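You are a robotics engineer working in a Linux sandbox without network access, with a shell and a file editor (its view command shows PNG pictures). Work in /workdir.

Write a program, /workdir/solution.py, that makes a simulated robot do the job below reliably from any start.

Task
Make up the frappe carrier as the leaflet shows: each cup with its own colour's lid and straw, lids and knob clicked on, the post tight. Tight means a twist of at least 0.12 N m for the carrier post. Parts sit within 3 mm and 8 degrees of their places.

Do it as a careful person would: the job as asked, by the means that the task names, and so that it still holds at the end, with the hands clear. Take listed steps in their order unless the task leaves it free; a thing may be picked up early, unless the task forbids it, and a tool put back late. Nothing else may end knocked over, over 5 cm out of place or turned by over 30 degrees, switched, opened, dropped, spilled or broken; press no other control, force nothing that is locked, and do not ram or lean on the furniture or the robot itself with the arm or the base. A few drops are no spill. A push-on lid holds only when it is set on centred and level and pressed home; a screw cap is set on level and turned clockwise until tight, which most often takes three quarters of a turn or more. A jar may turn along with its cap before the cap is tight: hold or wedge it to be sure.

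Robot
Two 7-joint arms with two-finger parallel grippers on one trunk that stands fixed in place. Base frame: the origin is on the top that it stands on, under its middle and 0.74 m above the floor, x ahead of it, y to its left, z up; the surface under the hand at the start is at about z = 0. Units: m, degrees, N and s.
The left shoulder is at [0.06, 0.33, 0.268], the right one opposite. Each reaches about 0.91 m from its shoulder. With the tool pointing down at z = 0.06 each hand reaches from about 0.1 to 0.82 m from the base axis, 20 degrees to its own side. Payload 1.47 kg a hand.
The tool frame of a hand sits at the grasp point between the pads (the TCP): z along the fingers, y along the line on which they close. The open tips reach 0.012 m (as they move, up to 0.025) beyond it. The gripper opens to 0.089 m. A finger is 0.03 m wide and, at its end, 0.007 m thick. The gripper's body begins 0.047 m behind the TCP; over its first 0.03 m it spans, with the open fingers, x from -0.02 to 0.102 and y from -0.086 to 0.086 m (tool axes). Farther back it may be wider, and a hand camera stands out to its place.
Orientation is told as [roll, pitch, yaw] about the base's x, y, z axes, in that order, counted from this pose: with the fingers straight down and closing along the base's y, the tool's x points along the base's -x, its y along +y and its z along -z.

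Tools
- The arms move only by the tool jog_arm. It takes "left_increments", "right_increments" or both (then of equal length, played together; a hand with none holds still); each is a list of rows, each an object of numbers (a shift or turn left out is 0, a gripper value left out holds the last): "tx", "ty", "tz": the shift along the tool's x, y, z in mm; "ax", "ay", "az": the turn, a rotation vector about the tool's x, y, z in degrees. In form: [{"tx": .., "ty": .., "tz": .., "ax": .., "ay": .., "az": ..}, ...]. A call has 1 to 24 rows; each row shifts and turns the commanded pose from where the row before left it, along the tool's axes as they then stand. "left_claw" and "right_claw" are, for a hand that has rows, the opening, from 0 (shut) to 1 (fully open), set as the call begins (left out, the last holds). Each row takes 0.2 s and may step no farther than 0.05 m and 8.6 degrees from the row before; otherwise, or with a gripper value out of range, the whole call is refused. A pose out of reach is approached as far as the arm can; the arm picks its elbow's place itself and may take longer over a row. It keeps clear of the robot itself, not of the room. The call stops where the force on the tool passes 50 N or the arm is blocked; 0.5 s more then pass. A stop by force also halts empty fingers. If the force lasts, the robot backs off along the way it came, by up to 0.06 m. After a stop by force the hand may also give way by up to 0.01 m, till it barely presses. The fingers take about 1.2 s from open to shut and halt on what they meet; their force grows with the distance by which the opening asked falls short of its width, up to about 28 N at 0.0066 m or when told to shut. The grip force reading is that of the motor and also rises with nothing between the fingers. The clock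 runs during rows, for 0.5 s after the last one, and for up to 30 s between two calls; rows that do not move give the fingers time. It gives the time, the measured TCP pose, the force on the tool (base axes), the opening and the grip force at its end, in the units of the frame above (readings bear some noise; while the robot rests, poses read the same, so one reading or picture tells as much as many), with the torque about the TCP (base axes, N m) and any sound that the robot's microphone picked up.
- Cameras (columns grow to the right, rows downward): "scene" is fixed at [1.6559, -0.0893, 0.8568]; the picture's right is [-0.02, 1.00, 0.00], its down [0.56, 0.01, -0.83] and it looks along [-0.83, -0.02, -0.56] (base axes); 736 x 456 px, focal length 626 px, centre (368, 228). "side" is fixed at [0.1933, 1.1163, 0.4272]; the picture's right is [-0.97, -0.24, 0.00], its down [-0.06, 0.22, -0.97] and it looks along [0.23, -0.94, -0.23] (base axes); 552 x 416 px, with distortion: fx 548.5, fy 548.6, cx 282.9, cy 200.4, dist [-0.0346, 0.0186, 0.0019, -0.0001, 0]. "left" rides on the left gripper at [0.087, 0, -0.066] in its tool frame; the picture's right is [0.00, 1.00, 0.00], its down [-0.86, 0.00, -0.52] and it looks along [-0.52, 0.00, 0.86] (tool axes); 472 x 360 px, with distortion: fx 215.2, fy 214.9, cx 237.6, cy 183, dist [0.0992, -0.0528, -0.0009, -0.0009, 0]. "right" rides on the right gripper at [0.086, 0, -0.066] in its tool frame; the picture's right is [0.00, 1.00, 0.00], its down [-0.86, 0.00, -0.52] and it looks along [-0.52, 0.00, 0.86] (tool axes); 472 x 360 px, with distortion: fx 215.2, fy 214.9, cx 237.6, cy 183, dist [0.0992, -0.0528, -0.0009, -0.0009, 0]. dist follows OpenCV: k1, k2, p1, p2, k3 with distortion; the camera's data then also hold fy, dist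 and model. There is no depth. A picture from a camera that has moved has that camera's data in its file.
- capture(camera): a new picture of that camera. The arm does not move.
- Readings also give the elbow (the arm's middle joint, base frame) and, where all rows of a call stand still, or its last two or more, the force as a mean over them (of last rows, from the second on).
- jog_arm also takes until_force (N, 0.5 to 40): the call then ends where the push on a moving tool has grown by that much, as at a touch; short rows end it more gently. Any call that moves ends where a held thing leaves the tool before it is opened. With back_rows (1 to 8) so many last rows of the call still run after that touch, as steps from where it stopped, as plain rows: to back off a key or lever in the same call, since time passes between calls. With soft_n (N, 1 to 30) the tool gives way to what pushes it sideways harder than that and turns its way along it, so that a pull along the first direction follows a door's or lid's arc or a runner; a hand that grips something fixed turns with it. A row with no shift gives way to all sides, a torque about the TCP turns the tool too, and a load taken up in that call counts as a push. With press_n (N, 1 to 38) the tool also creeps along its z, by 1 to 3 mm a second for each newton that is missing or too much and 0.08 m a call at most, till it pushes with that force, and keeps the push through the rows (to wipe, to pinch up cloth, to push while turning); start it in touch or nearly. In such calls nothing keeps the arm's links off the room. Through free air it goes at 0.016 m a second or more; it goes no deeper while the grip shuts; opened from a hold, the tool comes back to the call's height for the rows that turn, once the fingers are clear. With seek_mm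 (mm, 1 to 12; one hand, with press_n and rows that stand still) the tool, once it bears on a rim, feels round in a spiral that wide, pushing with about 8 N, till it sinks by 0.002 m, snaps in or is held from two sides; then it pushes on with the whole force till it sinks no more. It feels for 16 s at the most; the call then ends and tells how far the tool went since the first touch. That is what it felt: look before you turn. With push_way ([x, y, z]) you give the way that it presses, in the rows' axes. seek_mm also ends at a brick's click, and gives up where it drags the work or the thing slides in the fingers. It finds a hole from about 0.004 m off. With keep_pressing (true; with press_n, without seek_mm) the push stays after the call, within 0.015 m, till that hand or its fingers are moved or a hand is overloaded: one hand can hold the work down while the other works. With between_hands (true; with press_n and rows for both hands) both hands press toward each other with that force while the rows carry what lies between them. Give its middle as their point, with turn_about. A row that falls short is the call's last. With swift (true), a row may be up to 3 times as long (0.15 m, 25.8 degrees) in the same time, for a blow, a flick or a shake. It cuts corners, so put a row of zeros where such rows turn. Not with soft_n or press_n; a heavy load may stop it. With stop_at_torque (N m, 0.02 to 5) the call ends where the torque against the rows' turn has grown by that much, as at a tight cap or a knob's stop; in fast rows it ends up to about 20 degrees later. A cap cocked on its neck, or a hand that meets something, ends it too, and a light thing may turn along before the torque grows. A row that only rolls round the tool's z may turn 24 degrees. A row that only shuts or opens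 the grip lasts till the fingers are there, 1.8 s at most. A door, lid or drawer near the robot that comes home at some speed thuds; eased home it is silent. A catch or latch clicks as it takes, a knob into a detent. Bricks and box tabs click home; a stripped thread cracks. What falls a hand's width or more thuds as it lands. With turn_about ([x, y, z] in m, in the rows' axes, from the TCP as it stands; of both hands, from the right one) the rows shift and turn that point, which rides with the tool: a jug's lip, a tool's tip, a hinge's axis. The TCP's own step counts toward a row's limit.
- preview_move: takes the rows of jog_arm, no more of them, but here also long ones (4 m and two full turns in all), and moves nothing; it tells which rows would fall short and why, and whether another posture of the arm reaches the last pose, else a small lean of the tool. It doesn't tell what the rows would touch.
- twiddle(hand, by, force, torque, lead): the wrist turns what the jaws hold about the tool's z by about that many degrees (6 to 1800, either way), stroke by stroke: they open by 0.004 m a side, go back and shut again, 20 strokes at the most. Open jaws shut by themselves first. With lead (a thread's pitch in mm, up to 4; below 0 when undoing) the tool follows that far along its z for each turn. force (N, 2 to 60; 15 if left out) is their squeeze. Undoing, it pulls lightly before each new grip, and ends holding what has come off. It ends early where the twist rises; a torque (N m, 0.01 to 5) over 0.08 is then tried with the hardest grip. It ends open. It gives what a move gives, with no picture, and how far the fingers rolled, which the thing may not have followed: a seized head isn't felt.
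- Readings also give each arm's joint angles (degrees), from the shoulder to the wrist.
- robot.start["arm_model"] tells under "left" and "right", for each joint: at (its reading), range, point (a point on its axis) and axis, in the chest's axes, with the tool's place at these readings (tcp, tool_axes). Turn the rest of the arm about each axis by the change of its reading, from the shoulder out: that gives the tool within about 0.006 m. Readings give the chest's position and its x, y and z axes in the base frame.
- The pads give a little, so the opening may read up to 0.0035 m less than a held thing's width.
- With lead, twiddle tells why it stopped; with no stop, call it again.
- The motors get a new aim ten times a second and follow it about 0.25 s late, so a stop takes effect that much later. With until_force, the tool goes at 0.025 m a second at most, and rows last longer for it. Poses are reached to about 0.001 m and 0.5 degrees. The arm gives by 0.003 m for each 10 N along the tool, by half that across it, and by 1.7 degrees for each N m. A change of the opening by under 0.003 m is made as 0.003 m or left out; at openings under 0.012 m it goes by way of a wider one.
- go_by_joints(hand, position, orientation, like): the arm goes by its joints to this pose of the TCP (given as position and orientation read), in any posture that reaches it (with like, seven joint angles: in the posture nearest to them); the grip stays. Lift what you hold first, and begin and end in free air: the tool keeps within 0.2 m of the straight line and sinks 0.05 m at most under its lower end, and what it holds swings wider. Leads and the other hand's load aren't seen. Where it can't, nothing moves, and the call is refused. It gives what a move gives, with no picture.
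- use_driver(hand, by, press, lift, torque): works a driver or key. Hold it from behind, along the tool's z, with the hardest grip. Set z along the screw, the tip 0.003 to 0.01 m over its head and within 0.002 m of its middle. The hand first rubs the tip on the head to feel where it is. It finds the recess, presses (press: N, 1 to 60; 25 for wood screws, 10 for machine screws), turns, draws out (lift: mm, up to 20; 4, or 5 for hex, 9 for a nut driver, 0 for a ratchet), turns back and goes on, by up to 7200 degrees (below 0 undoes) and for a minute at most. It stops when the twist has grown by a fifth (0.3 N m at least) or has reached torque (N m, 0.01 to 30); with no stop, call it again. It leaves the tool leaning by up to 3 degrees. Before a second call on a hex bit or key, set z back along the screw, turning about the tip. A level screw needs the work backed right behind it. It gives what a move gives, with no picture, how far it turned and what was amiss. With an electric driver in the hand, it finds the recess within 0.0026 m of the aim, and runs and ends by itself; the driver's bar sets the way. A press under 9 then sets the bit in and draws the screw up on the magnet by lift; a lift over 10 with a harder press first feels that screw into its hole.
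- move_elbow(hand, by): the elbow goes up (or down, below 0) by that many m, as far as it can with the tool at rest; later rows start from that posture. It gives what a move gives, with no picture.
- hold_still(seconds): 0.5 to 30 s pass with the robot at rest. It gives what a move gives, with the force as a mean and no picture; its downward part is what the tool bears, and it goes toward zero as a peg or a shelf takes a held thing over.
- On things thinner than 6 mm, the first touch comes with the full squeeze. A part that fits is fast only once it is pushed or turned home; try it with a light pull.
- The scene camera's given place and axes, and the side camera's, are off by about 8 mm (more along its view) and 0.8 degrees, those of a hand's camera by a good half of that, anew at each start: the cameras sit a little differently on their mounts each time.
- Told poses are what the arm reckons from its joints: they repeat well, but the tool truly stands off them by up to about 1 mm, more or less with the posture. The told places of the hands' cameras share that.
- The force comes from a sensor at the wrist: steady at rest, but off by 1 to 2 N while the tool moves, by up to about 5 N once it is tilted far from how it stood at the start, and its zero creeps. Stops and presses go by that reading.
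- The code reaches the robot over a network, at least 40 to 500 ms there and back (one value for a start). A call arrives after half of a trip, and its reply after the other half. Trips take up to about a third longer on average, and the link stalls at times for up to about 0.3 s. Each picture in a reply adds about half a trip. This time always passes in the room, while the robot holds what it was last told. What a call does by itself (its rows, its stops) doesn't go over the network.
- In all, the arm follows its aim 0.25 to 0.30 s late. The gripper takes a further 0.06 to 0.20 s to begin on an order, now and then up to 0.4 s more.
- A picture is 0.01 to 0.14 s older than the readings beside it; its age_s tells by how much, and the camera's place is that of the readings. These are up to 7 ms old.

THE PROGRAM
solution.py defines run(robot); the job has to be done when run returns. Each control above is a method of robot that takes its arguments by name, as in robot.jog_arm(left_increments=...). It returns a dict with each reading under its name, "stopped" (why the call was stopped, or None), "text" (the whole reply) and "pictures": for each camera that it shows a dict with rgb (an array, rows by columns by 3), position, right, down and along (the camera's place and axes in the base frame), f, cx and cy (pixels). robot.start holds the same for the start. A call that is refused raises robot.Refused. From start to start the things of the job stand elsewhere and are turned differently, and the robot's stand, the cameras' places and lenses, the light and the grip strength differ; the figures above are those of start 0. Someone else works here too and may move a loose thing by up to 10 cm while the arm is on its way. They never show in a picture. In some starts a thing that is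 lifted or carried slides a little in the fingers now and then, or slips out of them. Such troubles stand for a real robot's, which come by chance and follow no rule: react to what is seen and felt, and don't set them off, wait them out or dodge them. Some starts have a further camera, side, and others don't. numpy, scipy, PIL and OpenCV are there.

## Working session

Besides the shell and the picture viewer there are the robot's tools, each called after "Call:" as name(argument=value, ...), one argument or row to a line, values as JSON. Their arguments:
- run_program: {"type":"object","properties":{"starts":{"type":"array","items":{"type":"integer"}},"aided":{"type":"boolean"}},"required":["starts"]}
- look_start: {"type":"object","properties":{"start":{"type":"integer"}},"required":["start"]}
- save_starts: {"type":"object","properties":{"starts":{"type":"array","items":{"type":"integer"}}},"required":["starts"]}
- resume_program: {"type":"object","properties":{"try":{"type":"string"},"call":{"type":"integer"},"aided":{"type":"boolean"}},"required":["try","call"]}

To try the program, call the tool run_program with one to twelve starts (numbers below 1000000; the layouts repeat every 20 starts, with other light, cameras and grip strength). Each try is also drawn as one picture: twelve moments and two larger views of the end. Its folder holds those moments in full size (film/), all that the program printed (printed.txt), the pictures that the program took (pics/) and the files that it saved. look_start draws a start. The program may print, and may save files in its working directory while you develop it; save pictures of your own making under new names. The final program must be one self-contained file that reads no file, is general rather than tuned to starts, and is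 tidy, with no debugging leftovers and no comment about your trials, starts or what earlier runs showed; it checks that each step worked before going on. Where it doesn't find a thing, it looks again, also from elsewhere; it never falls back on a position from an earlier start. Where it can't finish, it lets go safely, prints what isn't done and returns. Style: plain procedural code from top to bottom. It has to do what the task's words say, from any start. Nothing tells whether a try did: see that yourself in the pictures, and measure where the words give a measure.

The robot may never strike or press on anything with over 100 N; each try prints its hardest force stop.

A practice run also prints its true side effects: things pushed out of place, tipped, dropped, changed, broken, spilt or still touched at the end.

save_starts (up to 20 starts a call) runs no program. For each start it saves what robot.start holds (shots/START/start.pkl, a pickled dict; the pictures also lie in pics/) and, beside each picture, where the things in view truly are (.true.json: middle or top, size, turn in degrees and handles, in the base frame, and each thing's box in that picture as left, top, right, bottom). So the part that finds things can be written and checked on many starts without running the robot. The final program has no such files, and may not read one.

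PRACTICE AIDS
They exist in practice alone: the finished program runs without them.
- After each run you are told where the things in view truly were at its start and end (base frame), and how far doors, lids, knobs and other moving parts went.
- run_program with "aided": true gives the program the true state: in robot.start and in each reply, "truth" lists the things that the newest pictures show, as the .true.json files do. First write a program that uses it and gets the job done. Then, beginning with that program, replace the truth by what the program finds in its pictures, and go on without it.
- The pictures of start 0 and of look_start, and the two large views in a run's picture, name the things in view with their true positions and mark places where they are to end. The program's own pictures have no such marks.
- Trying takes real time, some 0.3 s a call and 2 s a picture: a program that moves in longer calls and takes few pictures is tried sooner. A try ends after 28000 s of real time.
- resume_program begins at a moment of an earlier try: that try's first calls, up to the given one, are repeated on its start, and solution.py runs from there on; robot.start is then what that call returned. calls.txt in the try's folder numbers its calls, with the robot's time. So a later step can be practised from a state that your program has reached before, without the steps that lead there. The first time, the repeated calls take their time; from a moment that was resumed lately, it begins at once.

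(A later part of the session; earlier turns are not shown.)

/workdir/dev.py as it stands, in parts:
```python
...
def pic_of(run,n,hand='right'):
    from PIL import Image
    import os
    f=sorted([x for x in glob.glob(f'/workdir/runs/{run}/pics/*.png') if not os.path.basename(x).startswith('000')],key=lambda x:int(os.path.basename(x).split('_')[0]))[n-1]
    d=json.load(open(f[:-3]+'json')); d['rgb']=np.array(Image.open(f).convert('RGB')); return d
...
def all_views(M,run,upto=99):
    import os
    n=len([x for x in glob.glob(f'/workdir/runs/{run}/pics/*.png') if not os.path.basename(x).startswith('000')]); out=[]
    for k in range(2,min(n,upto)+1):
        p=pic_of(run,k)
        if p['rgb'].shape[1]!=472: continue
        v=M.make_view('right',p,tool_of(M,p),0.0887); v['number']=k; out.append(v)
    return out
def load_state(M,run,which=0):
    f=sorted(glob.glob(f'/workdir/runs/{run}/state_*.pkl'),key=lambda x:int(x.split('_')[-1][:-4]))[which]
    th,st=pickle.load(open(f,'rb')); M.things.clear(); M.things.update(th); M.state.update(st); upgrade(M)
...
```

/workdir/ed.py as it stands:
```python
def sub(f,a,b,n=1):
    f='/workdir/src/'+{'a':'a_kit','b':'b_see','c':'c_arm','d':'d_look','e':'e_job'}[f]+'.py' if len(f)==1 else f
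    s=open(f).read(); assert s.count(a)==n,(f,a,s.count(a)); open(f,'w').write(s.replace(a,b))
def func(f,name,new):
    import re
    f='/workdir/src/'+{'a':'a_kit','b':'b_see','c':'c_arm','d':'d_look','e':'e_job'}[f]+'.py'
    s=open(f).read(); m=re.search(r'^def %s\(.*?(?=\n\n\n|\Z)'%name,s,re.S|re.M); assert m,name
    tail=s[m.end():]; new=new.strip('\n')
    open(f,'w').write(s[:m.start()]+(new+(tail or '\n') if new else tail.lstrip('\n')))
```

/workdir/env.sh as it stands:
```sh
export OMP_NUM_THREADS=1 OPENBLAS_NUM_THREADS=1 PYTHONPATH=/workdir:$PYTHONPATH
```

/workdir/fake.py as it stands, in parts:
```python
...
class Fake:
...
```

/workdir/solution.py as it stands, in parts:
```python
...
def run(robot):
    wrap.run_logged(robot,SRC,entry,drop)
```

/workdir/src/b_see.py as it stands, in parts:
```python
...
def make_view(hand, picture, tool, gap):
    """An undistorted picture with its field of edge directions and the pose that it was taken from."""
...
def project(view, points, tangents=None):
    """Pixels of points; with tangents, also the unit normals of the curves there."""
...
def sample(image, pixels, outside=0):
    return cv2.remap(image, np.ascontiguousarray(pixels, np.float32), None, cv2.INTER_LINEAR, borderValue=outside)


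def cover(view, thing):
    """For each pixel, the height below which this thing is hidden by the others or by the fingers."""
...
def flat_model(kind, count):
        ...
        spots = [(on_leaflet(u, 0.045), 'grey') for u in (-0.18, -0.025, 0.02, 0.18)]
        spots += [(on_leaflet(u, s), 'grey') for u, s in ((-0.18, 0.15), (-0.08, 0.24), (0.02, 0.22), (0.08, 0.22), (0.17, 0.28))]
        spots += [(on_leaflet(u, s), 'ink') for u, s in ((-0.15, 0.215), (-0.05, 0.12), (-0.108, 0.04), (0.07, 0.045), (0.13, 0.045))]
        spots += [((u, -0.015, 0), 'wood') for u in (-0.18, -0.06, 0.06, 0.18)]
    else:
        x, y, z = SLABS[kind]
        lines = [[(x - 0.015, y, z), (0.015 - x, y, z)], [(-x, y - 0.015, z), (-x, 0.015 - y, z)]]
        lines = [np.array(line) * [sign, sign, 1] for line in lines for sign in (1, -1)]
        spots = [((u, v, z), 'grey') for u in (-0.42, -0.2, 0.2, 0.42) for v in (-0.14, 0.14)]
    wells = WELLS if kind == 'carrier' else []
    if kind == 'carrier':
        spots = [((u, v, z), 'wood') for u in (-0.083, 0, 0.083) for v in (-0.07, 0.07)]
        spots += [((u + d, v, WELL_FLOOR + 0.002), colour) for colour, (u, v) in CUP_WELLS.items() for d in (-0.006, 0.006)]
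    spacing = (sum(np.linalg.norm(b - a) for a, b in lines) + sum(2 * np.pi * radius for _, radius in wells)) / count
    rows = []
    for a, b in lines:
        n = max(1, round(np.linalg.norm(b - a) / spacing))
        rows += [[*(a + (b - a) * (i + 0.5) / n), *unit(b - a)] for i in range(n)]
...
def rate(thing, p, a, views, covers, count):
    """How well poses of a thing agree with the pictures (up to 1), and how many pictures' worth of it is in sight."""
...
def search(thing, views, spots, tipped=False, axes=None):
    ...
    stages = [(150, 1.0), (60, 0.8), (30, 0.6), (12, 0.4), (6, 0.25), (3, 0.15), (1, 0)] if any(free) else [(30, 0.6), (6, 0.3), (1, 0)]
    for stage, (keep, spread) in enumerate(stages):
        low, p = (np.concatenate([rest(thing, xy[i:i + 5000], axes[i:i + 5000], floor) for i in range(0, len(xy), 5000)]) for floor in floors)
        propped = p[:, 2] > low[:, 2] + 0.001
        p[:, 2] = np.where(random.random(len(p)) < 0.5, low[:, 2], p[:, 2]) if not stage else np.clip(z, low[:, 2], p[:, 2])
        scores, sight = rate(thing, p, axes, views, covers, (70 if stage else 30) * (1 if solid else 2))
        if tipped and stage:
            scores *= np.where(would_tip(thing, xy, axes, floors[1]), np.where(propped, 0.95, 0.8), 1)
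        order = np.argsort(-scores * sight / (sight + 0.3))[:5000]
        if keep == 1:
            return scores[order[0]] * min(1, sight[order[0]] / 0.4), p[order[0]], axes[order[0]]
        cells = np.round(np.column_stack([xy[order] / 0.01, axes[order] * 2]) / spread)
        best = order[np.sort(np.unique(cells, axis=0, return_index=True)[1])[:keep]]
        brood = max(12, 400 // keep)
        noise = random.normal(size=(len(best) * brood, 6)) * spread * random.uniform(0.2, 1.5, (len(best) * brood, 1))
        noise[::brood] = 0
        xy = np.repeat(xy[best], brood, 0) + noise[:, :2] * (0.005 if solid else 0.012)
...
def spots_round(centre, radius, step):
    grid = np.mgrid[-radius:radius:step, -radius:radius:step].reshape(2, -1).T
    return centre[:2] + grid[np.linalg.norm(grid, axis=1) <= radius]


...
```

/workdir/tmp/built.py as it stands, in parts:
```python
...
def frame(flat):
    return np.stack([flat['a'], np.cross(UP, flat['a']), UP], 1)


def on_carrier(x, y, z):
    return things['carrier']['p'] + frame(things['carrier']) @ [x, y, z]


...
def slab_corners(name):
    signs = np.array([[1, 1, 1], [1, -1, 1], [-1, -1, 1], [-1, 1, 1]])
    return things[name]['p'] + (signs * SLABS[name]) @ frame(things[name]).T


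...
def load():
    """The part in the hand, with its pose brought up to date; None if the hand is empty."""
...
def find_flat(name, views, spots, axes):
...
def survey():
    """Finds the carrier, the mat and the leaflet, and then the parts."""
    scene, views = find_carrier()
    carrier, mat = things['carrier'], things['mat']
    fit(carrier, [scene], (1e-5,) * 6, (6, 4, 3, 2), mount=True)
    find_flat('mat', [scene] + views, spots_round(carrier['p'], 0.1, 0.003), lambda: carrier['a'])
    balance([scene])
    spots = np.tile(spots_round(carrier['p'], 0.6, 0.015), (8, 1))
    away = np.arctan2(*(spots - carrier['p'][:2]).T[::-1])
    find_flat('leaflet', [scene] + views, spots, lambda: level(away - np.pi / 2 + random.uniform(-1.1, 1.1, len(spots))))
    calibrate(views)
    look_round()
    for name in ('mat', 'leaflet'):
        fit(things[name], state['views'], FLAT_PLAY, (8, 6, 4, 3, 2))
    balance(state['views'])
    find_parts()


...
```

```bash
cd /workdir; . ./env.sh; sleep 20; tail -2 /tmp/bash_jobs.1000/4133cd80b0b8/stdout; grep -A32 " mount " runs/014_start30/log.txt | cut -c1-150 | grep -v "lid\|cup"; ./K 014_start30 30 420 | grep -v "m_grip\|m_seat\|feel_for\|= sits True\|= bring" | cut -c1-150 | head -90
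```

```text
012_start27 10 views 47s | milk pot 4 0.63 e1 tilt 83/83 [ 0.258 -0.08   0.014]
012_start33 10 views 60s | green cup 0.66 e1 tilt 49/49 [ 0.595 -0.412  0.018] | blue cup 0.75 e2 tilt 56/55 [ 0.503 -0.32   0.02 ] | milk pot 4 0.65 e1 tilt 21/21 [0.347 0.317 0.005]
  28   84.4 mount {'left': [0.0, 0.0, 0.0, 0.0, 0.0, 0.0], 'right': [-3.8, -1.8, -6.3, 6.9, 6.9, 3.4], 'scene': [14.9, -14.1, 2.0, 20.2, 25.0, 1.3]} {
  28   84.4    carrier 0.00 ([0.4347, -0.1023, 0.0],[-0.7115, 0.7027, 0.0])
  28   84.4    mat 0.46 ([0.4685, -0.0251, -0.0],[-0.6992, 0.715, -0.0])
  28   84.4    leaflet 0.33 ([0.366, -0.4489, -0.0],[-0.7709, 0.637, 0.0])
  28   84.4    rack 0.00 ([0.1877, 0.1019, 0.0],[-0.7126, 0.7015, -0.0])
  28   84.4    red straw 0.55 p [0.2007 0.0894 0.0094] tilt 0.0 ERR [ 0.7 -0.6 -0.6] true tilt 0
  28   84.4    yellow straw 0.67 p [0.2263 0.0639 0.1894] tilt 179.9 ERR [ 0.3 -0.2 29.4] true tilt 0
  28   84.4    green straw 0.57 p [0.1748 0.1146 0.01  ] tilt 0.0 ERR [-0.2 -0.4  0. ] true tilt 0
  28   84.4    blue straw 0.58 p [0.1491 0.1398 0.0096] tilt 0.0 ERR [ 0.1 -1.2 -0.4] true tilt 0
  28   84.4    sugar tin 0.59 p [0.2803 0.0206 0.0086] tilt 0.0 ERR [ 0.3 -0.4  0.6] true tilt 0
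  28   84.4    coffee tin 0.68 p [0.2585 0.0947 0.0087] tilt 0.0 ERR [-0.5 -0.3  0.7] true tilt 0
  28   84.4    knob 0.46 p [ 0.1818 -0.0213  0.0318] tilt 128.9 ERR [ 2.5 -6.8 -3.6] true tilt 0
  28   84.4    post 0.65 p [ 0.2312 -0.0387  0.0008] tilt 0.0 ERR [ 1.2  0.3 -7.2] true tilt 0
  28   84.4    milk pot 1 0.70 p [0.2565 0.2433 0.0082] tilt 0.0 ERR [-0.5 -0.7  0.2] true tilt 0
  28   84.4    milk pot 2 0.66 p [0.3454 0.1582 0.0078] tilt 0.0 ERR [-0.6  0.2 -0.2] true tilt 0
  28   84.4    milk pot 3 0.65 p [0.1115 0.0412 0.0034] tilt 14.3 ERR [ 3.3 -4.4 -5. ] true tilt 0
  28   84.4    milk pot 4 0.77 p [0.1031 0.0583 0.0597] tilt 153.9 ERR [-0.2  5.4 25.1] true tilt 0
  28   84.4 bring post
  28   84.4  take post
  28   84.4   = plan ([0.2312, -0.0387, 0.1378],..,0.0200,0.0340) post p [ 0.2312 -0.0387  0.0008] tilt 0.0 ERR [ 1.2  0.3 -7.2] true tilt 0  
  29   84.4   > jog_arm 15 {'right_claw': 0.38} [0.2303, -0.0388, 0.1987] [0.0, -0.2, -131.0] gap 0.0335 F [0.0, 0.0, -0.1] q [74, -25, -13, 145, -6, 
  30  118.3   = locate True post p [ 0.2289 -0.0393  0.0008] tilt 0.0 ERR [-1.1 -0.3 -7.2] true tilt 0 m 0.65/1.0 v12 
  31  118.3   > jog_arm 1  [0.229, -0.0389, 0.1926] [0.0, -0.3, -131.0] gap 0.0335 F [-0.1, 0.0, -0.4] q [74, -24, -13, 146, -6, 58, 16]  
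  32  120.6   > jog_arm 9 {'until_force': 5} [0.2289, -0.0396, 0.149] [0.3, 0.2, -131.0] gap 0.0335 F [-0.1, 0.3, 0.0] q [73, -20, -13, 151, -6, 49, 1
  33  123.0   > jog_arm 4 {'until_force': 5} [0.2297, -0.0385, 0.1383] [-0.2, 0.1, -131.0] gap 0.0335 F [-0.3, -0.1, -0.4] q [73, -19, -14, 151, -6, 4
30 = locate True post p [0.228 -0.039 0.000] tilt 0.0 ERR [-1.1 -0.3 -7.2] tt 0 m 0.65/1.0 v12 
38 INJECT post
39 PRINT post: the post slipped out of the fingers
58 = study True post p [0.205 -0.213 -0.000] tilt 0.0 ERR [-0.2 0.4 -0.2] tt 0 m 0.74/1.0 v19
58 = plan ([0.205,-0.213,0.136],..,0.020,0.034) post p [0.205 -0.213 -0.000] tilt 0.0 ERR [-0.2 0.4 -0.2] tt 0 
62 = locate True post p [0.205 -0.213 -0.000] tilt 0.0 ERR [-1. 1. -0.2] tt 0 m 0.70/1.0 v20 
75 tighten post
76 > twiddle {'by': 1000,'lead': 1.25,'torque': 0.17} [0.438,-0.103,0.165] [0.2,0.4,109.8] gap 0.029 F [-0.5,0.2,-0.7] 
77 > twiddle {'by': 120,'lead': 1.25,'torque': 0.17} [0.437,-0.103,0.164] [0.2,0.5,176.6] gap 0.029 F [-0.4,0.1,-0.9] STOP the twist at the wrist rose
77 = tighten True post p [0.434 -0.101 0.031] tilt 0.1 ERR [-0.2 0.6 -21.8] tt 1 
80 CHECKPOINT 80 post
80 bring knob
80 = plan ([0.178,0.000,0.037],..,0.036,0.050) knob p [0.180 0.000 0.000] tilt 0.0 ERR [-4.5 4.8 -8.3] tt 0 
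82 = locate True knob p [0.180 -0.003 0.000] tilt 0.0 ERR [-4.1 0.1 -8.2] tt 0 m 0.65/1.0 v24 
91 INJECT knob
92 PRINT knob: the knob slipped out of the fingers
99 = sits False knob p [0.401 -0.043 0.061] tilt 179.6 ERR [-1.1 -0.2 -0.] tt 180
114 = study True knob p [0.402 -0.043 0.061] tilt 179.7 ERR [-0.3 -0.2 -0.3] tt 180 m 0.60/1.0 v34
114 = plan ([0.412,-0.029,0.069],..,0.021,0.035) knob p [0.402 -0.043 0.061] tilt 179.7 ERR [-0.3 -0.2 -0.3] tt 180
117 = locate True knob p [0.401 -0.042 0.061] tilt 179.7 ERR [-1.6 0.5 -0.3] tt 180 m 0.51/1.0 v35 
122 = take ([0.364,0.073,0.026],[-0.995,0.095,0.0],68) knob p [0.401 -0.042 0.061] tilt 179.5 held [-10.8 -0.5 15.8] -149.7 ERR [-0.8 0.6 -0.1] tt 180
122 set_down knob ([0.364,0.073,0.026],[-0.995,0.095,0.0],68)
139 = study True knob p [0.364 0.068 0.025] tilt 87.0 ERR [0.4 -0.3 -0.] tt 90 m 0.70/1.0 v40
139 = plan ([0.342,0.070,0.044],..,0.036,0.050) knob p [0.364 0.068 0.025] tilt 87.0 ERR [0.4 -0.3 -0.] tt 90
141 = locate True knob p [0.365 0.069 0.025] tilt 87.1 ERR [0.8 0.5 -0.1] tt 90 m 0.42/1.0 v41 
146 = take ([0.342,0.088,0.017],[0.384,-0.843,0.374],68) knob p [0.365 0.069 0.024] tilt 87.4 held [23.3 -1.1 19.] 90.6 ERR [-0.4 0.4 -0.5] tt 90
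146 set_down knob ([0.342,0.088,0.017],[0.384,-0.843,0.374],68)
162 = study True knob p [0.345 0.091 0.018] tilt 68.3 ERR [-0. 0.3 0.5] tt 68 m 0.67/1.0 v46
162 = plan ([0.360,0.072,0.042],..,0.036,0.050) knob p [0.345 0.091 0.018] tilt 68.3 ERR [-0. 0.3 0.5] tt 68
165 = locate True knob p [0.345 0.091 0.018] tilt 68.2 ERR [0.1 0.2 0.5] tt 68 m 0.67/0.9 v47 
170 = take ([0.348,0.074,0.008],[0.0,0.0,1.0],0) knob p [0.344 0.091 0.018] tilt 68.2 held [3.8 0.1 34.2] 30.1 ERR [-0.2 -0.4 0.3] tt 68
170 set_down knob ([0.348,0.074,0.008],[0.0,0.0,1.0],0)
178 = plan ([0.348,0.074,0.045],..,0.036,0.050) knob p [0.348 0.074 0.008] tilt 0.0 ERR [-1. -0.3 -24.5] tt 1 
180 = locate True knob p [0.348 0.074 0.008] tilt 0.0 ERR [-0.1 0.9 -0.5] tt 0 m 0.74/1.0 v50 
201 press_knob knob
204 press
208 = press True 
209 = press_knob True knob p [0.437 -0.102 0.179] tilt 0.1 ERR [-1.1 1.3 -45.1] tt 0 
210 CHECKPOINT 210 knob
210 bring pot 1
210 = plan ([0.256,0.243,0.05],..,0.035,0.049) pot 1 p [0.256 0.243 0.008] tilt 0.0 ERR [-0.5 -0.7 0.2] tt 0 
212 = locate True pot 1 p [0.256 0.243 0.008] tilt 0.0 ERR [-0.8 -0.3 0.2] tt 0 m 0.78/1.0 v54 
228 CHECKPOINT 228 pot 1
228 bring pot 2
228 = plan ([0.345,0.158,0.049],..,0.035,0.049) pot 2 p [0.345 0.158 0.007] tilt 0.0 ERR [-1.6 0.2 -0.2] tt 0 
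230 = locate True pot 2 p [0.345 0.158 0.007] tilt 0.0 ERR [-1.2 0.5 -0.2] tt 0 m 0.79/1.0 v58 
238 INJECT pot 2
239 PRINT pot 2: the pot 2 slipped out of the fingers
246 = sits False pot 2 p [0.570 -0.057 0.040] tilt 152.6 ERR [-0.5 0.3 -0.5] tt 152
261 = study True pot 2 p [0.570 -0.057 0.041] tilt 152.8 ERR [0.2 0.1 -0.1] tt 152 m 0.82/1.0 v68
261 = plan ([0.575,-0.046,0.052],..,0.030,0.044) pot 2 p [0.570 -0.057 0.041] tilt 152.8 ERR [0.2 0.1 -0.1] tt 152
264 = locate True pot 2 p [0.569 -0.057 0.041] tilt 152.9 ERR [-1. 0.2 -0.1] tt 152 m 0.71/1.0 v69 
268 PRINT pot 2: the fingers did not close on the pot 2
277 = study False pot 2 p [0.543 -0.047 0.021] tilt 75.8 ERR [-43.8 59.1 3.] tt 180 m 0.31/1.0 v72
291 = study True pot 2 p [0.399 0.018 0.055] tilt 178.8 ERR [-2.1 2. 11.3] tt 0 m 0.58/0.4 v78
291 = plan ([0.401,0.031,0.063],..,0.030,0.044) pot 2 p [0.399 0.018 0.055] tilt 178.8 ERR [-2.1 2. 11.3] tt 0
301 = study True pot 2 p [0.406 0.030 0.067] tilt 149.5 ERR [3.3 8. 25.5] tt 0 m 0.47/0.8 v82
301 = locate False pot 2 p [0.406 0.030 0.067] tilt 149.5 ERR [3.3 8. 25.5] tt 0 m 0.47/0.8 v82
301 = plan ([0.394,0.022,0.076],..,0.030,0.044) pot 2 p [0.406 0.030 0.067] tilt 149.5 ERR [3.3 8. 25.5] tt 0
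303 = locate True pot 2 p [0.407 0.029 0.067] tilt 149.6 ERR [4.2 7.3 25.4] tt 0 m 0.54/0.7 v83 
307 PRINT pot 2: the fingers did not close on the pot 2
317 = study True pot 2 p [0.403 0.015 0.071] tilt 173.5 ERR [1.4 0.2 27.4] tt 0 m 0.59/1.0 v86
317 = plan ([0.396,0.025,0.056],..,0.035,0.049) pot 2 p [0.403 0.015 0.071] tilt 173.5 ERR [1.4 0.2 27.4] tt 0
327 = study True pot 2 p [0.403 0.014 0.071] tilt 174.2 ERR [1. -0.1 27.6] tt 0 m 0.57/1.0 v90
327 = locate False pot 2 p [0.403 0.014 0.071] tilt 174.2 ERR [1. -0.1 27.6] tt 0 m 0.57/1.0 v90
327 = plan ([0.398,0.026,0.056],..,0.035,0.049) pot 2 p [0.403 0.014 0.071] tilt 174.2 ERR [1. -0.1 27.6] tt 0
329 = locate True pot 2 p [0.403 0.014 0.071] tilt 174.2 ERR [1. -0.1 27.6] tt 0 m 0.33/1.0 v91 
334 = take ([0.362,0.167,0.021],[0.458,-0.880,0.121],83) pot 2 p [0.404 0.012 0.070] tilt 168.5 held [-20.3 0.1 -0.4] -128.7 ERR [0.8 -1.3 27.1] tt 0
334 set_down pot 2 ([0.362,0.167,0.021],[0.458,-0.880,0.121],83)
344 FAILED pot 2
344 bring pot 3
350 = study True pot 3 p [0.110 0.044 0.003] tilt 12.3 ERR [3.5 -1.1 -4.8] tt 0 m 0.60/0.4 v96
350 = plan ([0.118,0.038,0.038],..,0.035,0.049) pot 3 p [0.110 0.044 0.003] tilt 12.3 ERR [3.5 -1.1 -4.8] tt 0
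361 = study True pot 3 p [0.145 0.057 0.017] tilt 91.0 ERR [31. 21.5 -5.1] tt 0 m 0.28/0.7 v100
361 = locate False pot 3 p [0.145 0.057 0.017] tilt 91.0 ERR [31. 21.5 -5.1] tt 0 m 0.28/0.7 v100
361 = plan None pot 3 p [0.145 0.057 0.017] tilt 91.0 ERR [31. 21.5 -5.1] tt 0 
375 = study True pot 3 p [0.131 0.159 0.020] tilt 61.4 ERR [17.4 121.4 5.3] tt 0 m 0.62/0.9 v106
375 PRINT pot 3: there is no way to take the pot 3
377 = plan None pot 3 p [0.131 0.159 0.020] tilt 61.4 ERR [17.4 121.4 5.3] tt 0 
393 = study True pot 3 p [0.274 0.094 0.102] tilt 150.2 ERR [-112. -35. 67.] tt 83 m 0.36/0.6 v112
393 PRINT pot 3: there is no way to take the pot 3
395 FAILED pot 3
395 bring pot 4
403 = study True pot 4 p [0.101 0.040 0.004] tilt 10.4 ERR [-2.1 -4. -4.3] tt 0 m 0.74/1.0 v115
403 = plan ([0.104,0.048,0.048],..,0.035,0.049) pot 4 p [0.101 0.040 0.004] tilt 10.4 ERR [-2.1 -4. -4.3] tt 0 
406 = locate True pot 4 p [0.105 0.041 0.004] tilt 10.3 ERR [1.7 -3.5 -4.3] tt 0 m 0.70/1.0 v116 
415 INJECT pot 4
416 PRINT pot 4: the pot 4 slipped out of the fingers
```

```bash
cd /workdir; . ./env.sh; cat > tmp/mt.py <<'EOF'
from fake import *
M=load()
for d in sorted(glob.glob('runs/01[024]_*'),key=lambda d:int(d.split('start')[1])%20):
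    try: load_state(M,d[5:])
    except Exception: continue
    c,m,l=M.things['carrier'],M.things['mat'],M.things['leaflet']
    print(d[5:],'mat in carrier',((m['p']-c['p'])@M.frame(c))[:2].round(3),'ang %.1f'%np.degrees(np.arcsin(np.cross(c['a'],m['a'])[2])),'%.2f'%m['score'],'| leaflet',((l['p']-c['p'])@M.frame(c))[:2].round(2),'%.0f'%np.degrees(np.arctan2(*(l['a']@M.frame(c))[1::-1])),'%.2f'%l['score'],'| rack',((M.things['rack']['p']-c['p'])@M.frame(c))[:2].round(3) if M.things['rack']['p'] is not None else None)
EOF
python3 tmp/mt.py; python3 - <<'EOF'
from fake import *
M=load(); run='014_start30'; load_state(M,run); V=all_views(M,run,11)
ims=[]
for v in [V[i] for i in (0,4,6,7,8,9)]:
    o=cv2.resize(np.clip(v['image'][:,:,::-1],0,255).astype(np.uint8),None,fx=1,fy=1)
    c=M.slab_corners('mat'); pts=np.concatenate([np.linspace(a,b,60) for a,b in zip(c,np.roll(c,-1,0))]); 
    for x,y in M.project(v,pts): cv2.circle(o,(int(np.clip(x,-9,999)),int(np.clip(y,-9,999))),1,(0,255,0),-1)
    ims.append(o)
cv2.imwrite('tmp/o.png',np.vstack([np.hstack(ims[:3]),np.hstack(ims[3:])]))
EOF
```

```text
010_start0 mat in carrier [ 0.    -0.015] ang -0.1 0.62 | leaflet [-0.24  0.24] 1 0.57 | rack [0.32 0.03]
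012_start21 mat in carrier [-0.    -0.015] ang -0.2 0.56 | leaflet [-0.24  0.3 ] 8 0.70 | rack [0.32  0.029]
012_start22 mat in carrier [-0.    -0.015] ang 0.1 0.65 | leaflet [-0.23  0.27] -5 0.58 | rack [0.319 0.03 ]
014_start42 mat in carrier [-0.    -0.015] ang -0.1 0.65 | leaflet [-0.23  0.27] -5 0.52 | rack [0.32  0.029]
012_start23 mat in carrier [ 0.    -0.015] ang -0.2 0.60 | leaflet [-0.22  0.25] 6 0.69 | rack [0.32  0.029]
010_start3 mat in carrier [ 0.    -0.015] ang -0.1 0.59 | leaflet [-0.22  0.25] 6 0.65 | rack [0.319 0.029]
012_start24 mat in carrier [ 0.    -0.015] ang -0.0 0.59 | leaflet [-0.22  0.23] 8 0.57 | rack [0.32 0.03]
012_start25 mat in carrier [-0.    -0.015] ang -0.2 0.67 | leaflet [-0.26  0.25] 7 0.71 | rack [0.32  0.029]
012_start26 mat in carrier [ 0.    -0.015] ang -0.1 0.69 | leaflet [-0.24  0.22] -6 0.61 | rack [0.32 0.03]
012_start27 mat in carrier [ 0.    -0.015] ang 0.0 0.72 | leaflet [-0.2   0.24] 9 0.73 | rack [0.32 0.03]
014_start28 mat in carrier [-0.    -0.015] ang -0.1 0.56 | leaflet [-0.28  0.26] 1 0.55 | rack [0.32  0.029]
014_start29 mat in carrier [ 0.    -0.015] ang -0.1 0.51 | leaflet [-0.27  0.3 ] -16 0.65 | rack [0.32  0.029]
010_start9 mat in carrier [-0.    -0.015] ang -0.2 0.57 | leaflet [-0.27  0.3 ] -16 0.66 | rack [0.32  0.029]
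014_start30 mat in carrier [ 0.03  -0.079] ang -1.0 0.46 | leaflet [-0.19  0.29] 5 0.33 | rack [0.319 0.028]
014_start31 mat in carrier [ 0.    -0.015] ang -0.1 0.61 | leaflet [-0.22  0.24] 4 0.61 | rack [0.32  0.029]
010_start11 mat in carrier [ 0.    -0.015] ang 0.0 0.67 | leaflet [-0.22  0.24] 4 0.65 | rack [0.32 0.03]
014_start12 mat in carrier [ 0.    -0.015] ang -0.0 0.67 | leaflet [-0.27  0.28] -14 0.63 | rack [0.32  0.029]
012_start33 mat in carrier [-0.    -0.015] ang 0.2 0.75 | leaflet [-0.22  0.22] 4 0.51 | rack [0.319 0.031]
014_start14 mat in carrier [ 0.    -0.015] ang -0.1 0.50 | leaflet [-0.24  0.24] -11 0.58 | rack [0.32 0.03]
010_start14 mat in carrier [ 0.    -0.015] ang -0.1 0.50 | leaflet [-0.24  0.24] -11 0.58 | rack [0.32 0.03]
014_start15 mat in carrier [-0.    -0.015] ang 0.0 0.69 | leaflet [-0.22  0.25] 5 0.61 | rack [0.32 0.03]
010_start16 mat in carrier [ 0.001 -0.015] ang -0.1 0.59 | leaflet [-0.27  0.22] 6 0.64 | rack [0.321 0.029]
014_start16 mat in carrier [ 0.001 -0.015] ang -0.2 0.57 | leaflet [-0.27  0.23] 6 0.65 | rack [0.321 0.029]
014_start17 mat in carrier [ 0.    -0.015] ang -0.1 0.59 | leaflet [-0.28  0.26] -6 0.59 | rack [0.32 0.03]
014_start18 mat in carrier [-0.    -0.015] ang -0.2 0.62 | leaflet [-0.27  0.23] -4 0.59 | rack [0.32  0.029]
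014_start19 mat in carrier [ 0.    -0.016] ang -0.4 0.69 | leaflet [-0.24  0.21] -1 0.61 | rack [0.32  0.028]
```

View /workdir/tmp/o.png

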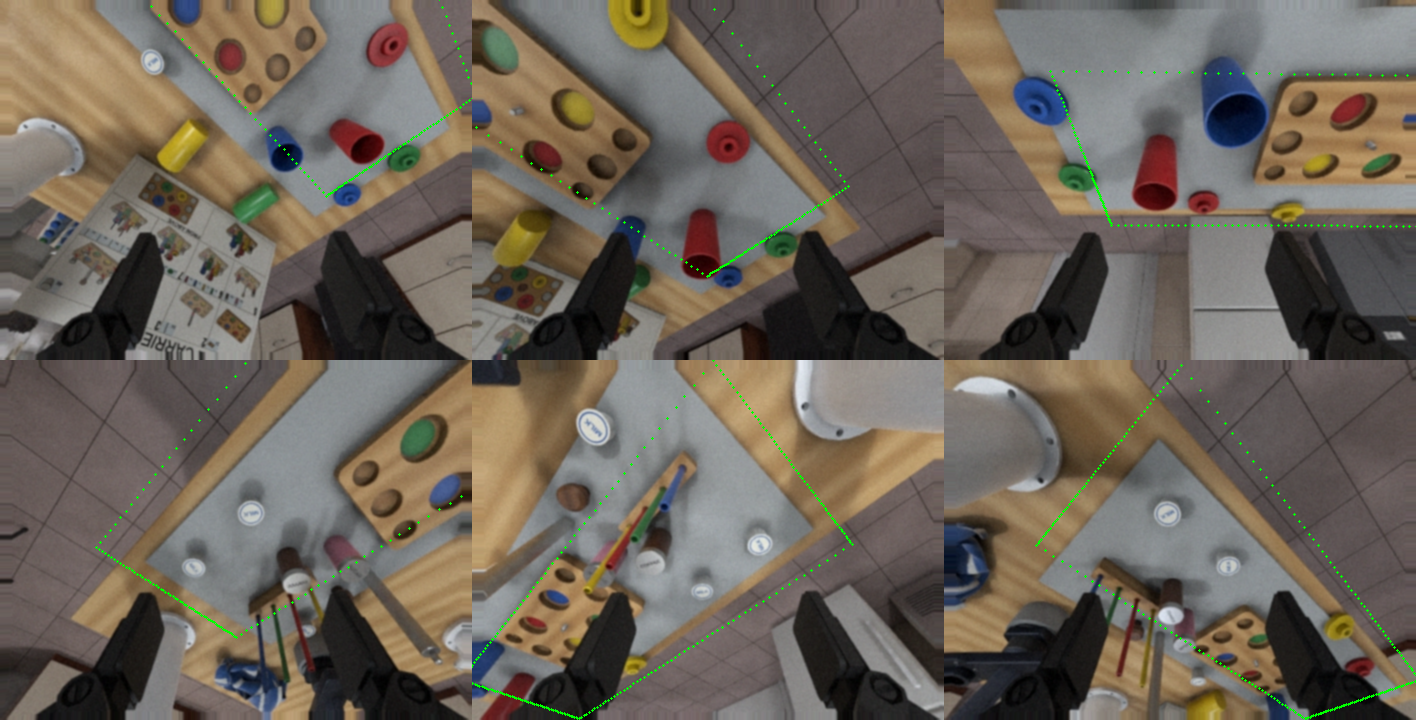

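```bash
cd /workdir; . ./env.sh; cat > tmp/x.py <<'EOF'
from ed import *
sub('d',"""    for name in ('mat', 'leaflet'):
        fit(things[name], state['views'], FLAT_PLAY, (8, 6, 4, 3, 2))
""","""    for flat, centre in ((mat, carrier['p']), (things['leaflet'], things['leaflet']['p'])):
        find_flat(flat['name'], state['views'], spots_round(centre, 0.1, 0.004), lambda: flat['a'])
""")
sub('b',"""        order = np.argsort(-scores * sight""","""        if thing['kind'] in ('post', 'straw'):  # It can't stand on its head.
            scores *= axes[:, 2] > -0.8
        order = np.argsort(-scores * sight""")
EOF
python3 tmp/x.py; cat > tmp/sv2.py <<'EOF'
from fake import *
from multiprocessing import Pool
def work(run):
    cv2.setNumThreads(1); M=load(); load_state(M,run); k=int(run.split('start')[1]); r=Fake(k%20); M.state.update(robot=r,reply=r.start,hand='right',fixtures=list(M.STAND))
    M.state['views']=all_views(M,run,M.state['count']); c,m,l=M.things['carrier'],M.things['mat'],M.things['leaflet']; t0=time.process_time(); l0=l['p']
    for t in M.things.values():
        if t['kind'] in M.SHAPES or t['kind']=='rack': t['p']=None; t['a']=M.UP
    for flat,centre in ((m,c['p']),(l,l['p'])): M.find_flat(flat['name'],M.state['views'],M.spots_round(centre,0.1,0.004),lambda:flat['a'])
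    return run,((m['p']-c['p'])@M.frame(c))[:2].round(3),'ang %.1f'%np.degrees(np.arcsin(np.cross(c['a'],m['a'])[2])),'%.2f'%m['score'],'| leaflet',(l['p']-l0).round(3),'%.0f'%np.degrees(np.arctan2(*(l['a']@M.frame(c))[1::-1])),'%.2f'%l['score'],'%.0fs'%(time.process_time()-t0)
if __name__=='__main__':
    for o in Pool(2).imap(work,[d[5:] for p in sys.argv[1:] for d in sorted(glob.glob('runs/'+p))]): print(*o,flush=True)
EOF
time python3 tmp/sv2.py '014_*' '012_*'
```

```text
014_start12 [ 0.    -0.015] ang -0.0 0.54 | leaflet [-0. -0. -0.] -14 0.57 3s
014_start14 [-0.109 -0.014] ang -0.1 0.48 | leaflet [ 0. -0. -0.] -11 0.50 3s
014_start15 [-0.    -0.015] ang 0.0 0.64 | leaflet [ 0. -0. -0.] 5 0.43 7s
014_start16 [ 0.001 -0.015] ang -0.2 0.47 | leaflet [-0.  0. -0.] 6 0.49 3s
014_start17 [ 0.    -0.015] ang -0.1 0.55 | leaflet [ 0.  0. -0.] -6 0.54 3s
014_start18 [-0.    -0.015] ang -0.2 0.60 | leaflet [ 0.  0. -0.] -4 0.43 8s
014_start19 [-0.    -0.016] ang -0.4 0.54 | leaflet [-0.  0. -0.] -1 0.44 8s
014_start28 [ 0.106 -0.015] ang -0.1 0.47 | leaflet [-0.  0. -0.] 1 0.42 9s
014_start29 [-0.097 -0.015] ang -0.1 0.49 | leaflet [-0.  0. -0.] -16 0.66 4s
014_start30 [ 0.014 -0.015] ang -0.1 0.56 | leaflet [ 0.031 -0.027 -0.   ] 5 0.53 4s
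014_start31 [ 0.    -0.015] ang -0.1 0.54 | leaflet [-0.001  0.     0.   ] 4 0.55 4s
014_start42 [-0.    -0.015] ang -0.1 0.56 | leaflet [-0.  0. -0.] -5 0.40 11s
012_start21 [-0.    -0.015] ang -0.2 0.51 | leaflet [ 0.008  0.002 -0.   ] 6 0.57 4s
012_start22 [-0.    -0.015] ang 0.1 0.55 | leaflet [ 0.  0. -0.] -5 0.42 10s
012_start23 [ 0.    -0.015] ang -0.2 0.51 | leaflet [ 0.  0. -0.] 6 0.59 4s
012_start24 [-0.099 -0.015] ang -0.0 0.55 | leaflet [ 0.  0. -0.] 8 0.52 5s
012_start25 [-0.    -0.015] ang -0.2 0.57 | leaflet [ 0. -0. -0.] 7 0.72 5s
012_start26 [ 0.    -0.015] ang -0.1 0.57 | leaflet [ 0.002 -0.004 -0.   ] -6 0.56 5s
012_start27 [ 0.    -0.015] ang 0.0 0.63 | leaflet [-0.  0. -0.] 8 0.54 4s
012_start33 [-0.    -0.015] ang 0.2 0.72 | leaflet [-0. -0. -0.] 4 0.34 9s
real	1m5.128s
user	2m0.133s
sys	0m1.141s
```

```bash
cd /workdir; . ./env.sh; cat > tmp/sv3.py <<'EOF'
from fake import *
for run in ['014_start14','014_start28','014_start29','014_start30','012_start24']:
    M=load(); load_state(M,run); k=int(run.split('start')[1]); r=Fake(k%20); M.state.update(robot=r,reply=r.start,hand='right',fixtures=list(M.STAND))
    V=all_views(M,run,M.state['count']); c,m=M.things['carrier'],M.things['mat']
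    for t in M.things.values():
        if t['kind'] in M.SHAPES or t['kind']=='rack': t['p']=None; t['a']=M.UP
    xs=np.array([-0.1,-0.05,-0.02,-0.01,-0.005,-0.002,0,0.002,0.005,0.01,0.02,0.05,0.1]); P=np.array([M.on_carrier(x,-0.015,0) for x in xs]); A=np.tile(c['a'],(len(P),1))
    print(run,M.rate(m,P,A,V,[M.cover(v,m) for v in V],140)[0].round(2))
    m['p'],m['a']=P[6],A[6]
    for name,pts in (('in',[(u,w,0.008) for u in (-0.43,0.43) for w in (-0.1,0,0.1)]),('out',[(u,w,0) for u in (-0.455,0.455) for w in (-0.1,0,0.1)])):
        X=(m['p']+np.array(pts)@M.frame(m).T)[None]; o=[]
        for v in V:
            px=M.project(v,X); ok=M.sample(M.cover(v,m),px,9)[0]<0.1
            col=(M.sample(v['image'],px)+8)/(M.state['white']['right']+8); o+=list(cv2.cvtColor(col.astype(np.float32),cv2.COLOR_RGB2HSV)[0][ok])
        print('   ',name,len(o),np.percentile(o,[10,50,90],axis=0).T.round(2).tolist())
EOF
python3 tmp/sv3.py
```

```text
014_start14 [0.46 0.37 0.44 0.43 0.42 0.4  0.41 0.41 0.38 0.34 0.34 0.38 0.34]
    in 27 [[47.06, 186.23, 208.75], [0.03, 0.05, 0.52], [0.59, 1.05, 1.24]]
    out 27 [[30.72, 35.38, 128.41], [0.26, 0.38, 0.56], [0.82, 1.1, 1.31]]
014_start28 [0.44 0.36 0.46 0.44 0.44 0.44 0.45 0.42 0.38 0.38 0.39 0.38 0.47]
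    in 26 [[21.95, 196.92, 218.39], [0.02, 0.04, 0.46], [0.81, 1.05, 1.16]]
    out 25 [[29.86, 32.18, 38.13], [0.16, 0.4, 0.46], [0.94, 1.16, 1.25]]
014_start29 [0.48 0.41 0.44 0.41 0.4  0.41 0.42 0.41 0.39 0.38 0.38 0.4  0.33]
    in 26 [[30.1, 196.6, 212.52], [0.01, 0.04, 0.27], [0.83, 1.02, 1.16]]
    out 26 [[30.34, 32.01, 176.82], [0.18, 0.35, 0.44], [0.64, 1.1, 1.26]]
014_start30 [0.55 0.43 0.5  0.51 0.52 0.54 0.54 0.55 0.54 0.52 0.55 0.49 0.46]
    in 26 [[200.16, 209.37, 221.32], [0.09, 0.12, 0.26], [0.93, 1.1, 1.28]]
    out 23 [[33.38, 35.65, 218.93], [0.11, 0.33, 0.51], [0.76, 1.08, 1.26]]
012_start24 [0.54 0.48 0.48 0.45 0.47 0.49 0.52 0.51 0.47 0.44 0.41 0.48 0.48]
    in 27 [[128.29, 203.15, 214.77], [0.04, 0.08, 0.53], [0.77, 1.04, 1.34]]
    out 27 [[31.79, 33.36, 132.3], [0.21, 0.4, 0.47], [0.81, 1.13, 1.38]]
```

```bash
cd /workdir; . ./env.sh; cat > tmp/x.py <<'EOF'
from ed import *
sub('b',"""        spots = [((u, v, z), 'grey') for u in (-0.42, -0.2, 0.2, 0.42) for v in (-0.14, 0.14)]
""","""        spots = [((sign * u, sign * v, z), paint) for sign in (1, -1) for beyond, paint in ((-0.012, 'grey'), (0.012, 'wood'))
                 for share in (-0.75, -0.4, 0, 0.4, 0.75) for u, v in ((x + beyond, share * y), (share * x, y + beyond))]
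""")
sub('d',"find_flat(flat['name'], state['views'], spots_round","find_flat(flat['name'], [scene] + state['views'], spots_round")
EOF
python3 tmp/x.py; cat > tmp/sv2.py <<'EOF'
from fake import *
from multiprocessing import Pool
def work(run):
    cv2.setNumThreads(1); M=load(); load_state(M,run); k=int(run.split('start')[1]); r=Fake(k%20); M.state.update(robot=r,reply=r.start,hand='right',fixtures=list(M.STAND))
    V=all_views(M,run,M.state['count']); c,m,l=M.things['carrier'],M.things['mat'],M.things['leaflet']; t0=time.process_time(); l0=l['p']
    sc=M.make_view('scene',pic_of(run,1),None,0.08); white=dict(M.state['white']); mount=M.state['mount']['right'].copy()
    for t in M.things.values():
        if t['kind'] in M.SHAPES or t['kind']=='rack': t['p']=None; t['a']=M.UP
    M.state['white']={h:np.array([133.,122,110]) for h in white}; M.state['mount']['right']*=0
    M.find_flat('mat',[sc,V[0]],M.spots_round(c['p'],0.1,0.003),lambda:c['a']); first=((m['p']-c['p'])@M.frame(c))[:2].round(3),round(float(m['score']),2)
    M.state['white']=white; M.state['mount']['right']=mount
    for flat,centre in ((m,c['p']),(l,l['p'])): M.find_flat(flat['name'],[sc]+V,M.spots_round(centre,0.1,0.004),lambda:flat['a'])
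    return run,*first,((m['p']-c['p'])@M.frame(c))[:2].round(3),'ang %.1f'%np.degrees(np.arcsin(np.cross(c['a'],m['a'])[2])),'%.2f'%m['score'],'| leaflet',(l['p']-l0).round(3),'%.0f'%np.degrees(np.arctan2(*(l['a']@M.frame(c))[1::-1])),'%.2f'%l['score'],'%.0fs'%(time.process_time()-t0)
if __name__=='__main__':
    for o in Pool(2).imap(work,[d[5:] for p in sys.argv[1:] for d in sorted(glob.glob('runs/'+p))]): print(*o,flush=True)
EOF
time python3 tmp/sv2.py '014_*' '012_*'
```

```text
014_start12 [ 0.001 -0.016] 0.62 [ 0.    -0.015] ang -0.0 0.57 | leaflet [-0.002 -0.002  0.   ] -15 0.58 7s
014_start14 [-0.004 -0.024] 0.51 [-0.    -0.015] ang -0.1 0.42 | leaflet [ 0.003  0.003 -0.   ] -10 0.48 14s
014_start15 [-0.01  -0.012] 0.67 [-0.    -0.015] ang 0.0 0.58 | leaflet [ 0.008 -0.007  0.   ] 5 0.45 11s
014_start16 [ 0.005 -0.017] 0.58 [ 0.001 -0.015] ang -0.2 0.45 | leaflet [0.001 0.004 0.   ] 7 0.55 7s
014_start17 [-0.004 -0.01 ] 0.49 [ 0.    -0.015] ang -0.1 0.50 | leaflet [-0.004 -0.008  0.   ] -5 0.50 7s
014_start18 [-0.002 -0.014] 0.61 [-0.    -0.015] ang -0.1 0.52 | leaflet [ 0.001 -0.001  0.   ] -4 0.47 6s
014_start19 [-0.002 -0.023] 0.63 [-0.    -0.016] ang -0.4 0.50 | leaflet [ 0.002  0.002 -0.   ] -0 0.45 12s
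014_start28 [-0.008 -0.016] 0.53 [-0.    -0.015] ang -0.2 0.49 | leaflet [ 0.001 -0.001 -0.   ] 1 0.46 6s
014_start29 [-0.001 -0.011] 0.45 [ 0.    -0.015] ang -0.1 0.47 | leaflet [ 0.001 -0.003  0.   ] -16 0.62 6s
014_start30 [-0.035 -0.014] 0.21 [-0.001 -0.015] ang -0.1 0.49 | leaflet [ 0.031 -0.024  0.   ] 4 0.37 14s
014_start31 [ 0.001 -0.02 ] 0.61 [ 0.    -0.015] ang -0.1 0.55 | leaflet [0.002 0.004 0.   ] 6 0.53 7s
014_start42 [-0.    -0.021] 0.57 [-0.    -0.015] ang -0.1 0.47 | leaflet [ 0.001  0.001 -0.   ] -5 0.43 11s
012_start21 [-0.004 -0.011] 0.56 [-0.    -0.015] ang -0.2 0.56 | leaflet [ 0.002 -0.004  0.   ] 6 0.60 5s
012_start22 [-0.002 -0.017] 0.57 [-0.    -0.015] ang 0.1 0.50 | leaflet [ 0.003 -0.003 -0.   ] -5 0.49 5s
012_start23 [ 0.002 -0.012] 0.57 [ 0.    -0.015] ang -0.2 0.54 | leaflet [-0.001 -0.001 -0.   ] 6 0.60 6s
012_start24 [ 0.008 -0.019] 0.55 [ 0.    -0.015] ang -0.0 0.50 | leaflet [-0.     0.004  0.   ] 9 0.56 6s
012_start25 [ 0.005 -0.015] 0.62 [ 0.    -0.015] ang -0.1 0.57 | leaflet [ 0.     0.001 -0.   ] 7 0.71 5s
012_start26 [ 0.001 -0.014] 0.63 [ 0.    -0.015] ang -0.1 0.54 | leaflet [ 0.001 -0.004  0.   ] -6 0.54 5s
012_start27 [-0.004 -0.012] 0.67 [-0.    -0.015] ang 0.0 0.61 | leaflet [ 0.001 -0.003 -0.   ] 9 0.55 5s
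012_start33 [-0.002 -0.017] 0.7 [-0.    -0.015] ang 0.2 0.67 | leaflet [ 0. -0. -0.] 4 0.41 12s
real	1m29.556s
user	2m45.533s
sys	0m0.855s
```

```bash
cd /workdir; . ./env.sh; cat > tmp/x.py <<'EOF'
from ed import *
sub('d',"""spots_round(centre, 0.1, 0.004), lambda: flat['a'])
""","""spots_round(centre, 0.1, 0.004), lambda: flat['a'])
        fit(flat, state['views'], FLAT_PLAY, (8, 6, 4, 3, 2))
""")
EOF
python3 tmp/x.py; python3 tmp/nw.py 014
```

```text
014_start12 post 137 [ 0.7167 -0.0407  0.0036] 87.0
014_start12 milk pot 4 403 [0.3408 0.0922 0.0223] 82.0
014_start12 sugar tin 494 [ 0.3275 -0.0766  0.0277] 90.0
014_start17 milk pot 2 255 [ 0.4909 -0.2123  0.0427] 111.0
014_start18 milk pot 3 218 [0.2183 0.137  0.0225] 84.0
014_start19 milk pot 4 523 [0.1573 0.0665 0.0073] 0.0
014_start19 green lid 963 [ 0.5849 -0.2852  0.0299] 180.0
014_start28 post 97 [ 0.2461 -0.1371  0.0091] 90.0
014_start28 milk pot 3 235 [ 0.1461 -0.1023  0.0141] 83.0
014_start28 coffee tin 458 [0.2933 0.066  0.0285] 92.0
014_start28 yellow cup 579 [ 0.458  -0.3357  0.0235] 88.0
014_start30 milk pot 3 377 [0.131  0.1596 0.0206] 61.0
014_start31 milk pot 2 304 [ 0.4649 -0.2162  0.0295] 80.0
014_start31 milk pot 3 362 [ 0.5161 -0.0394  0.022 ] 83.0
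```

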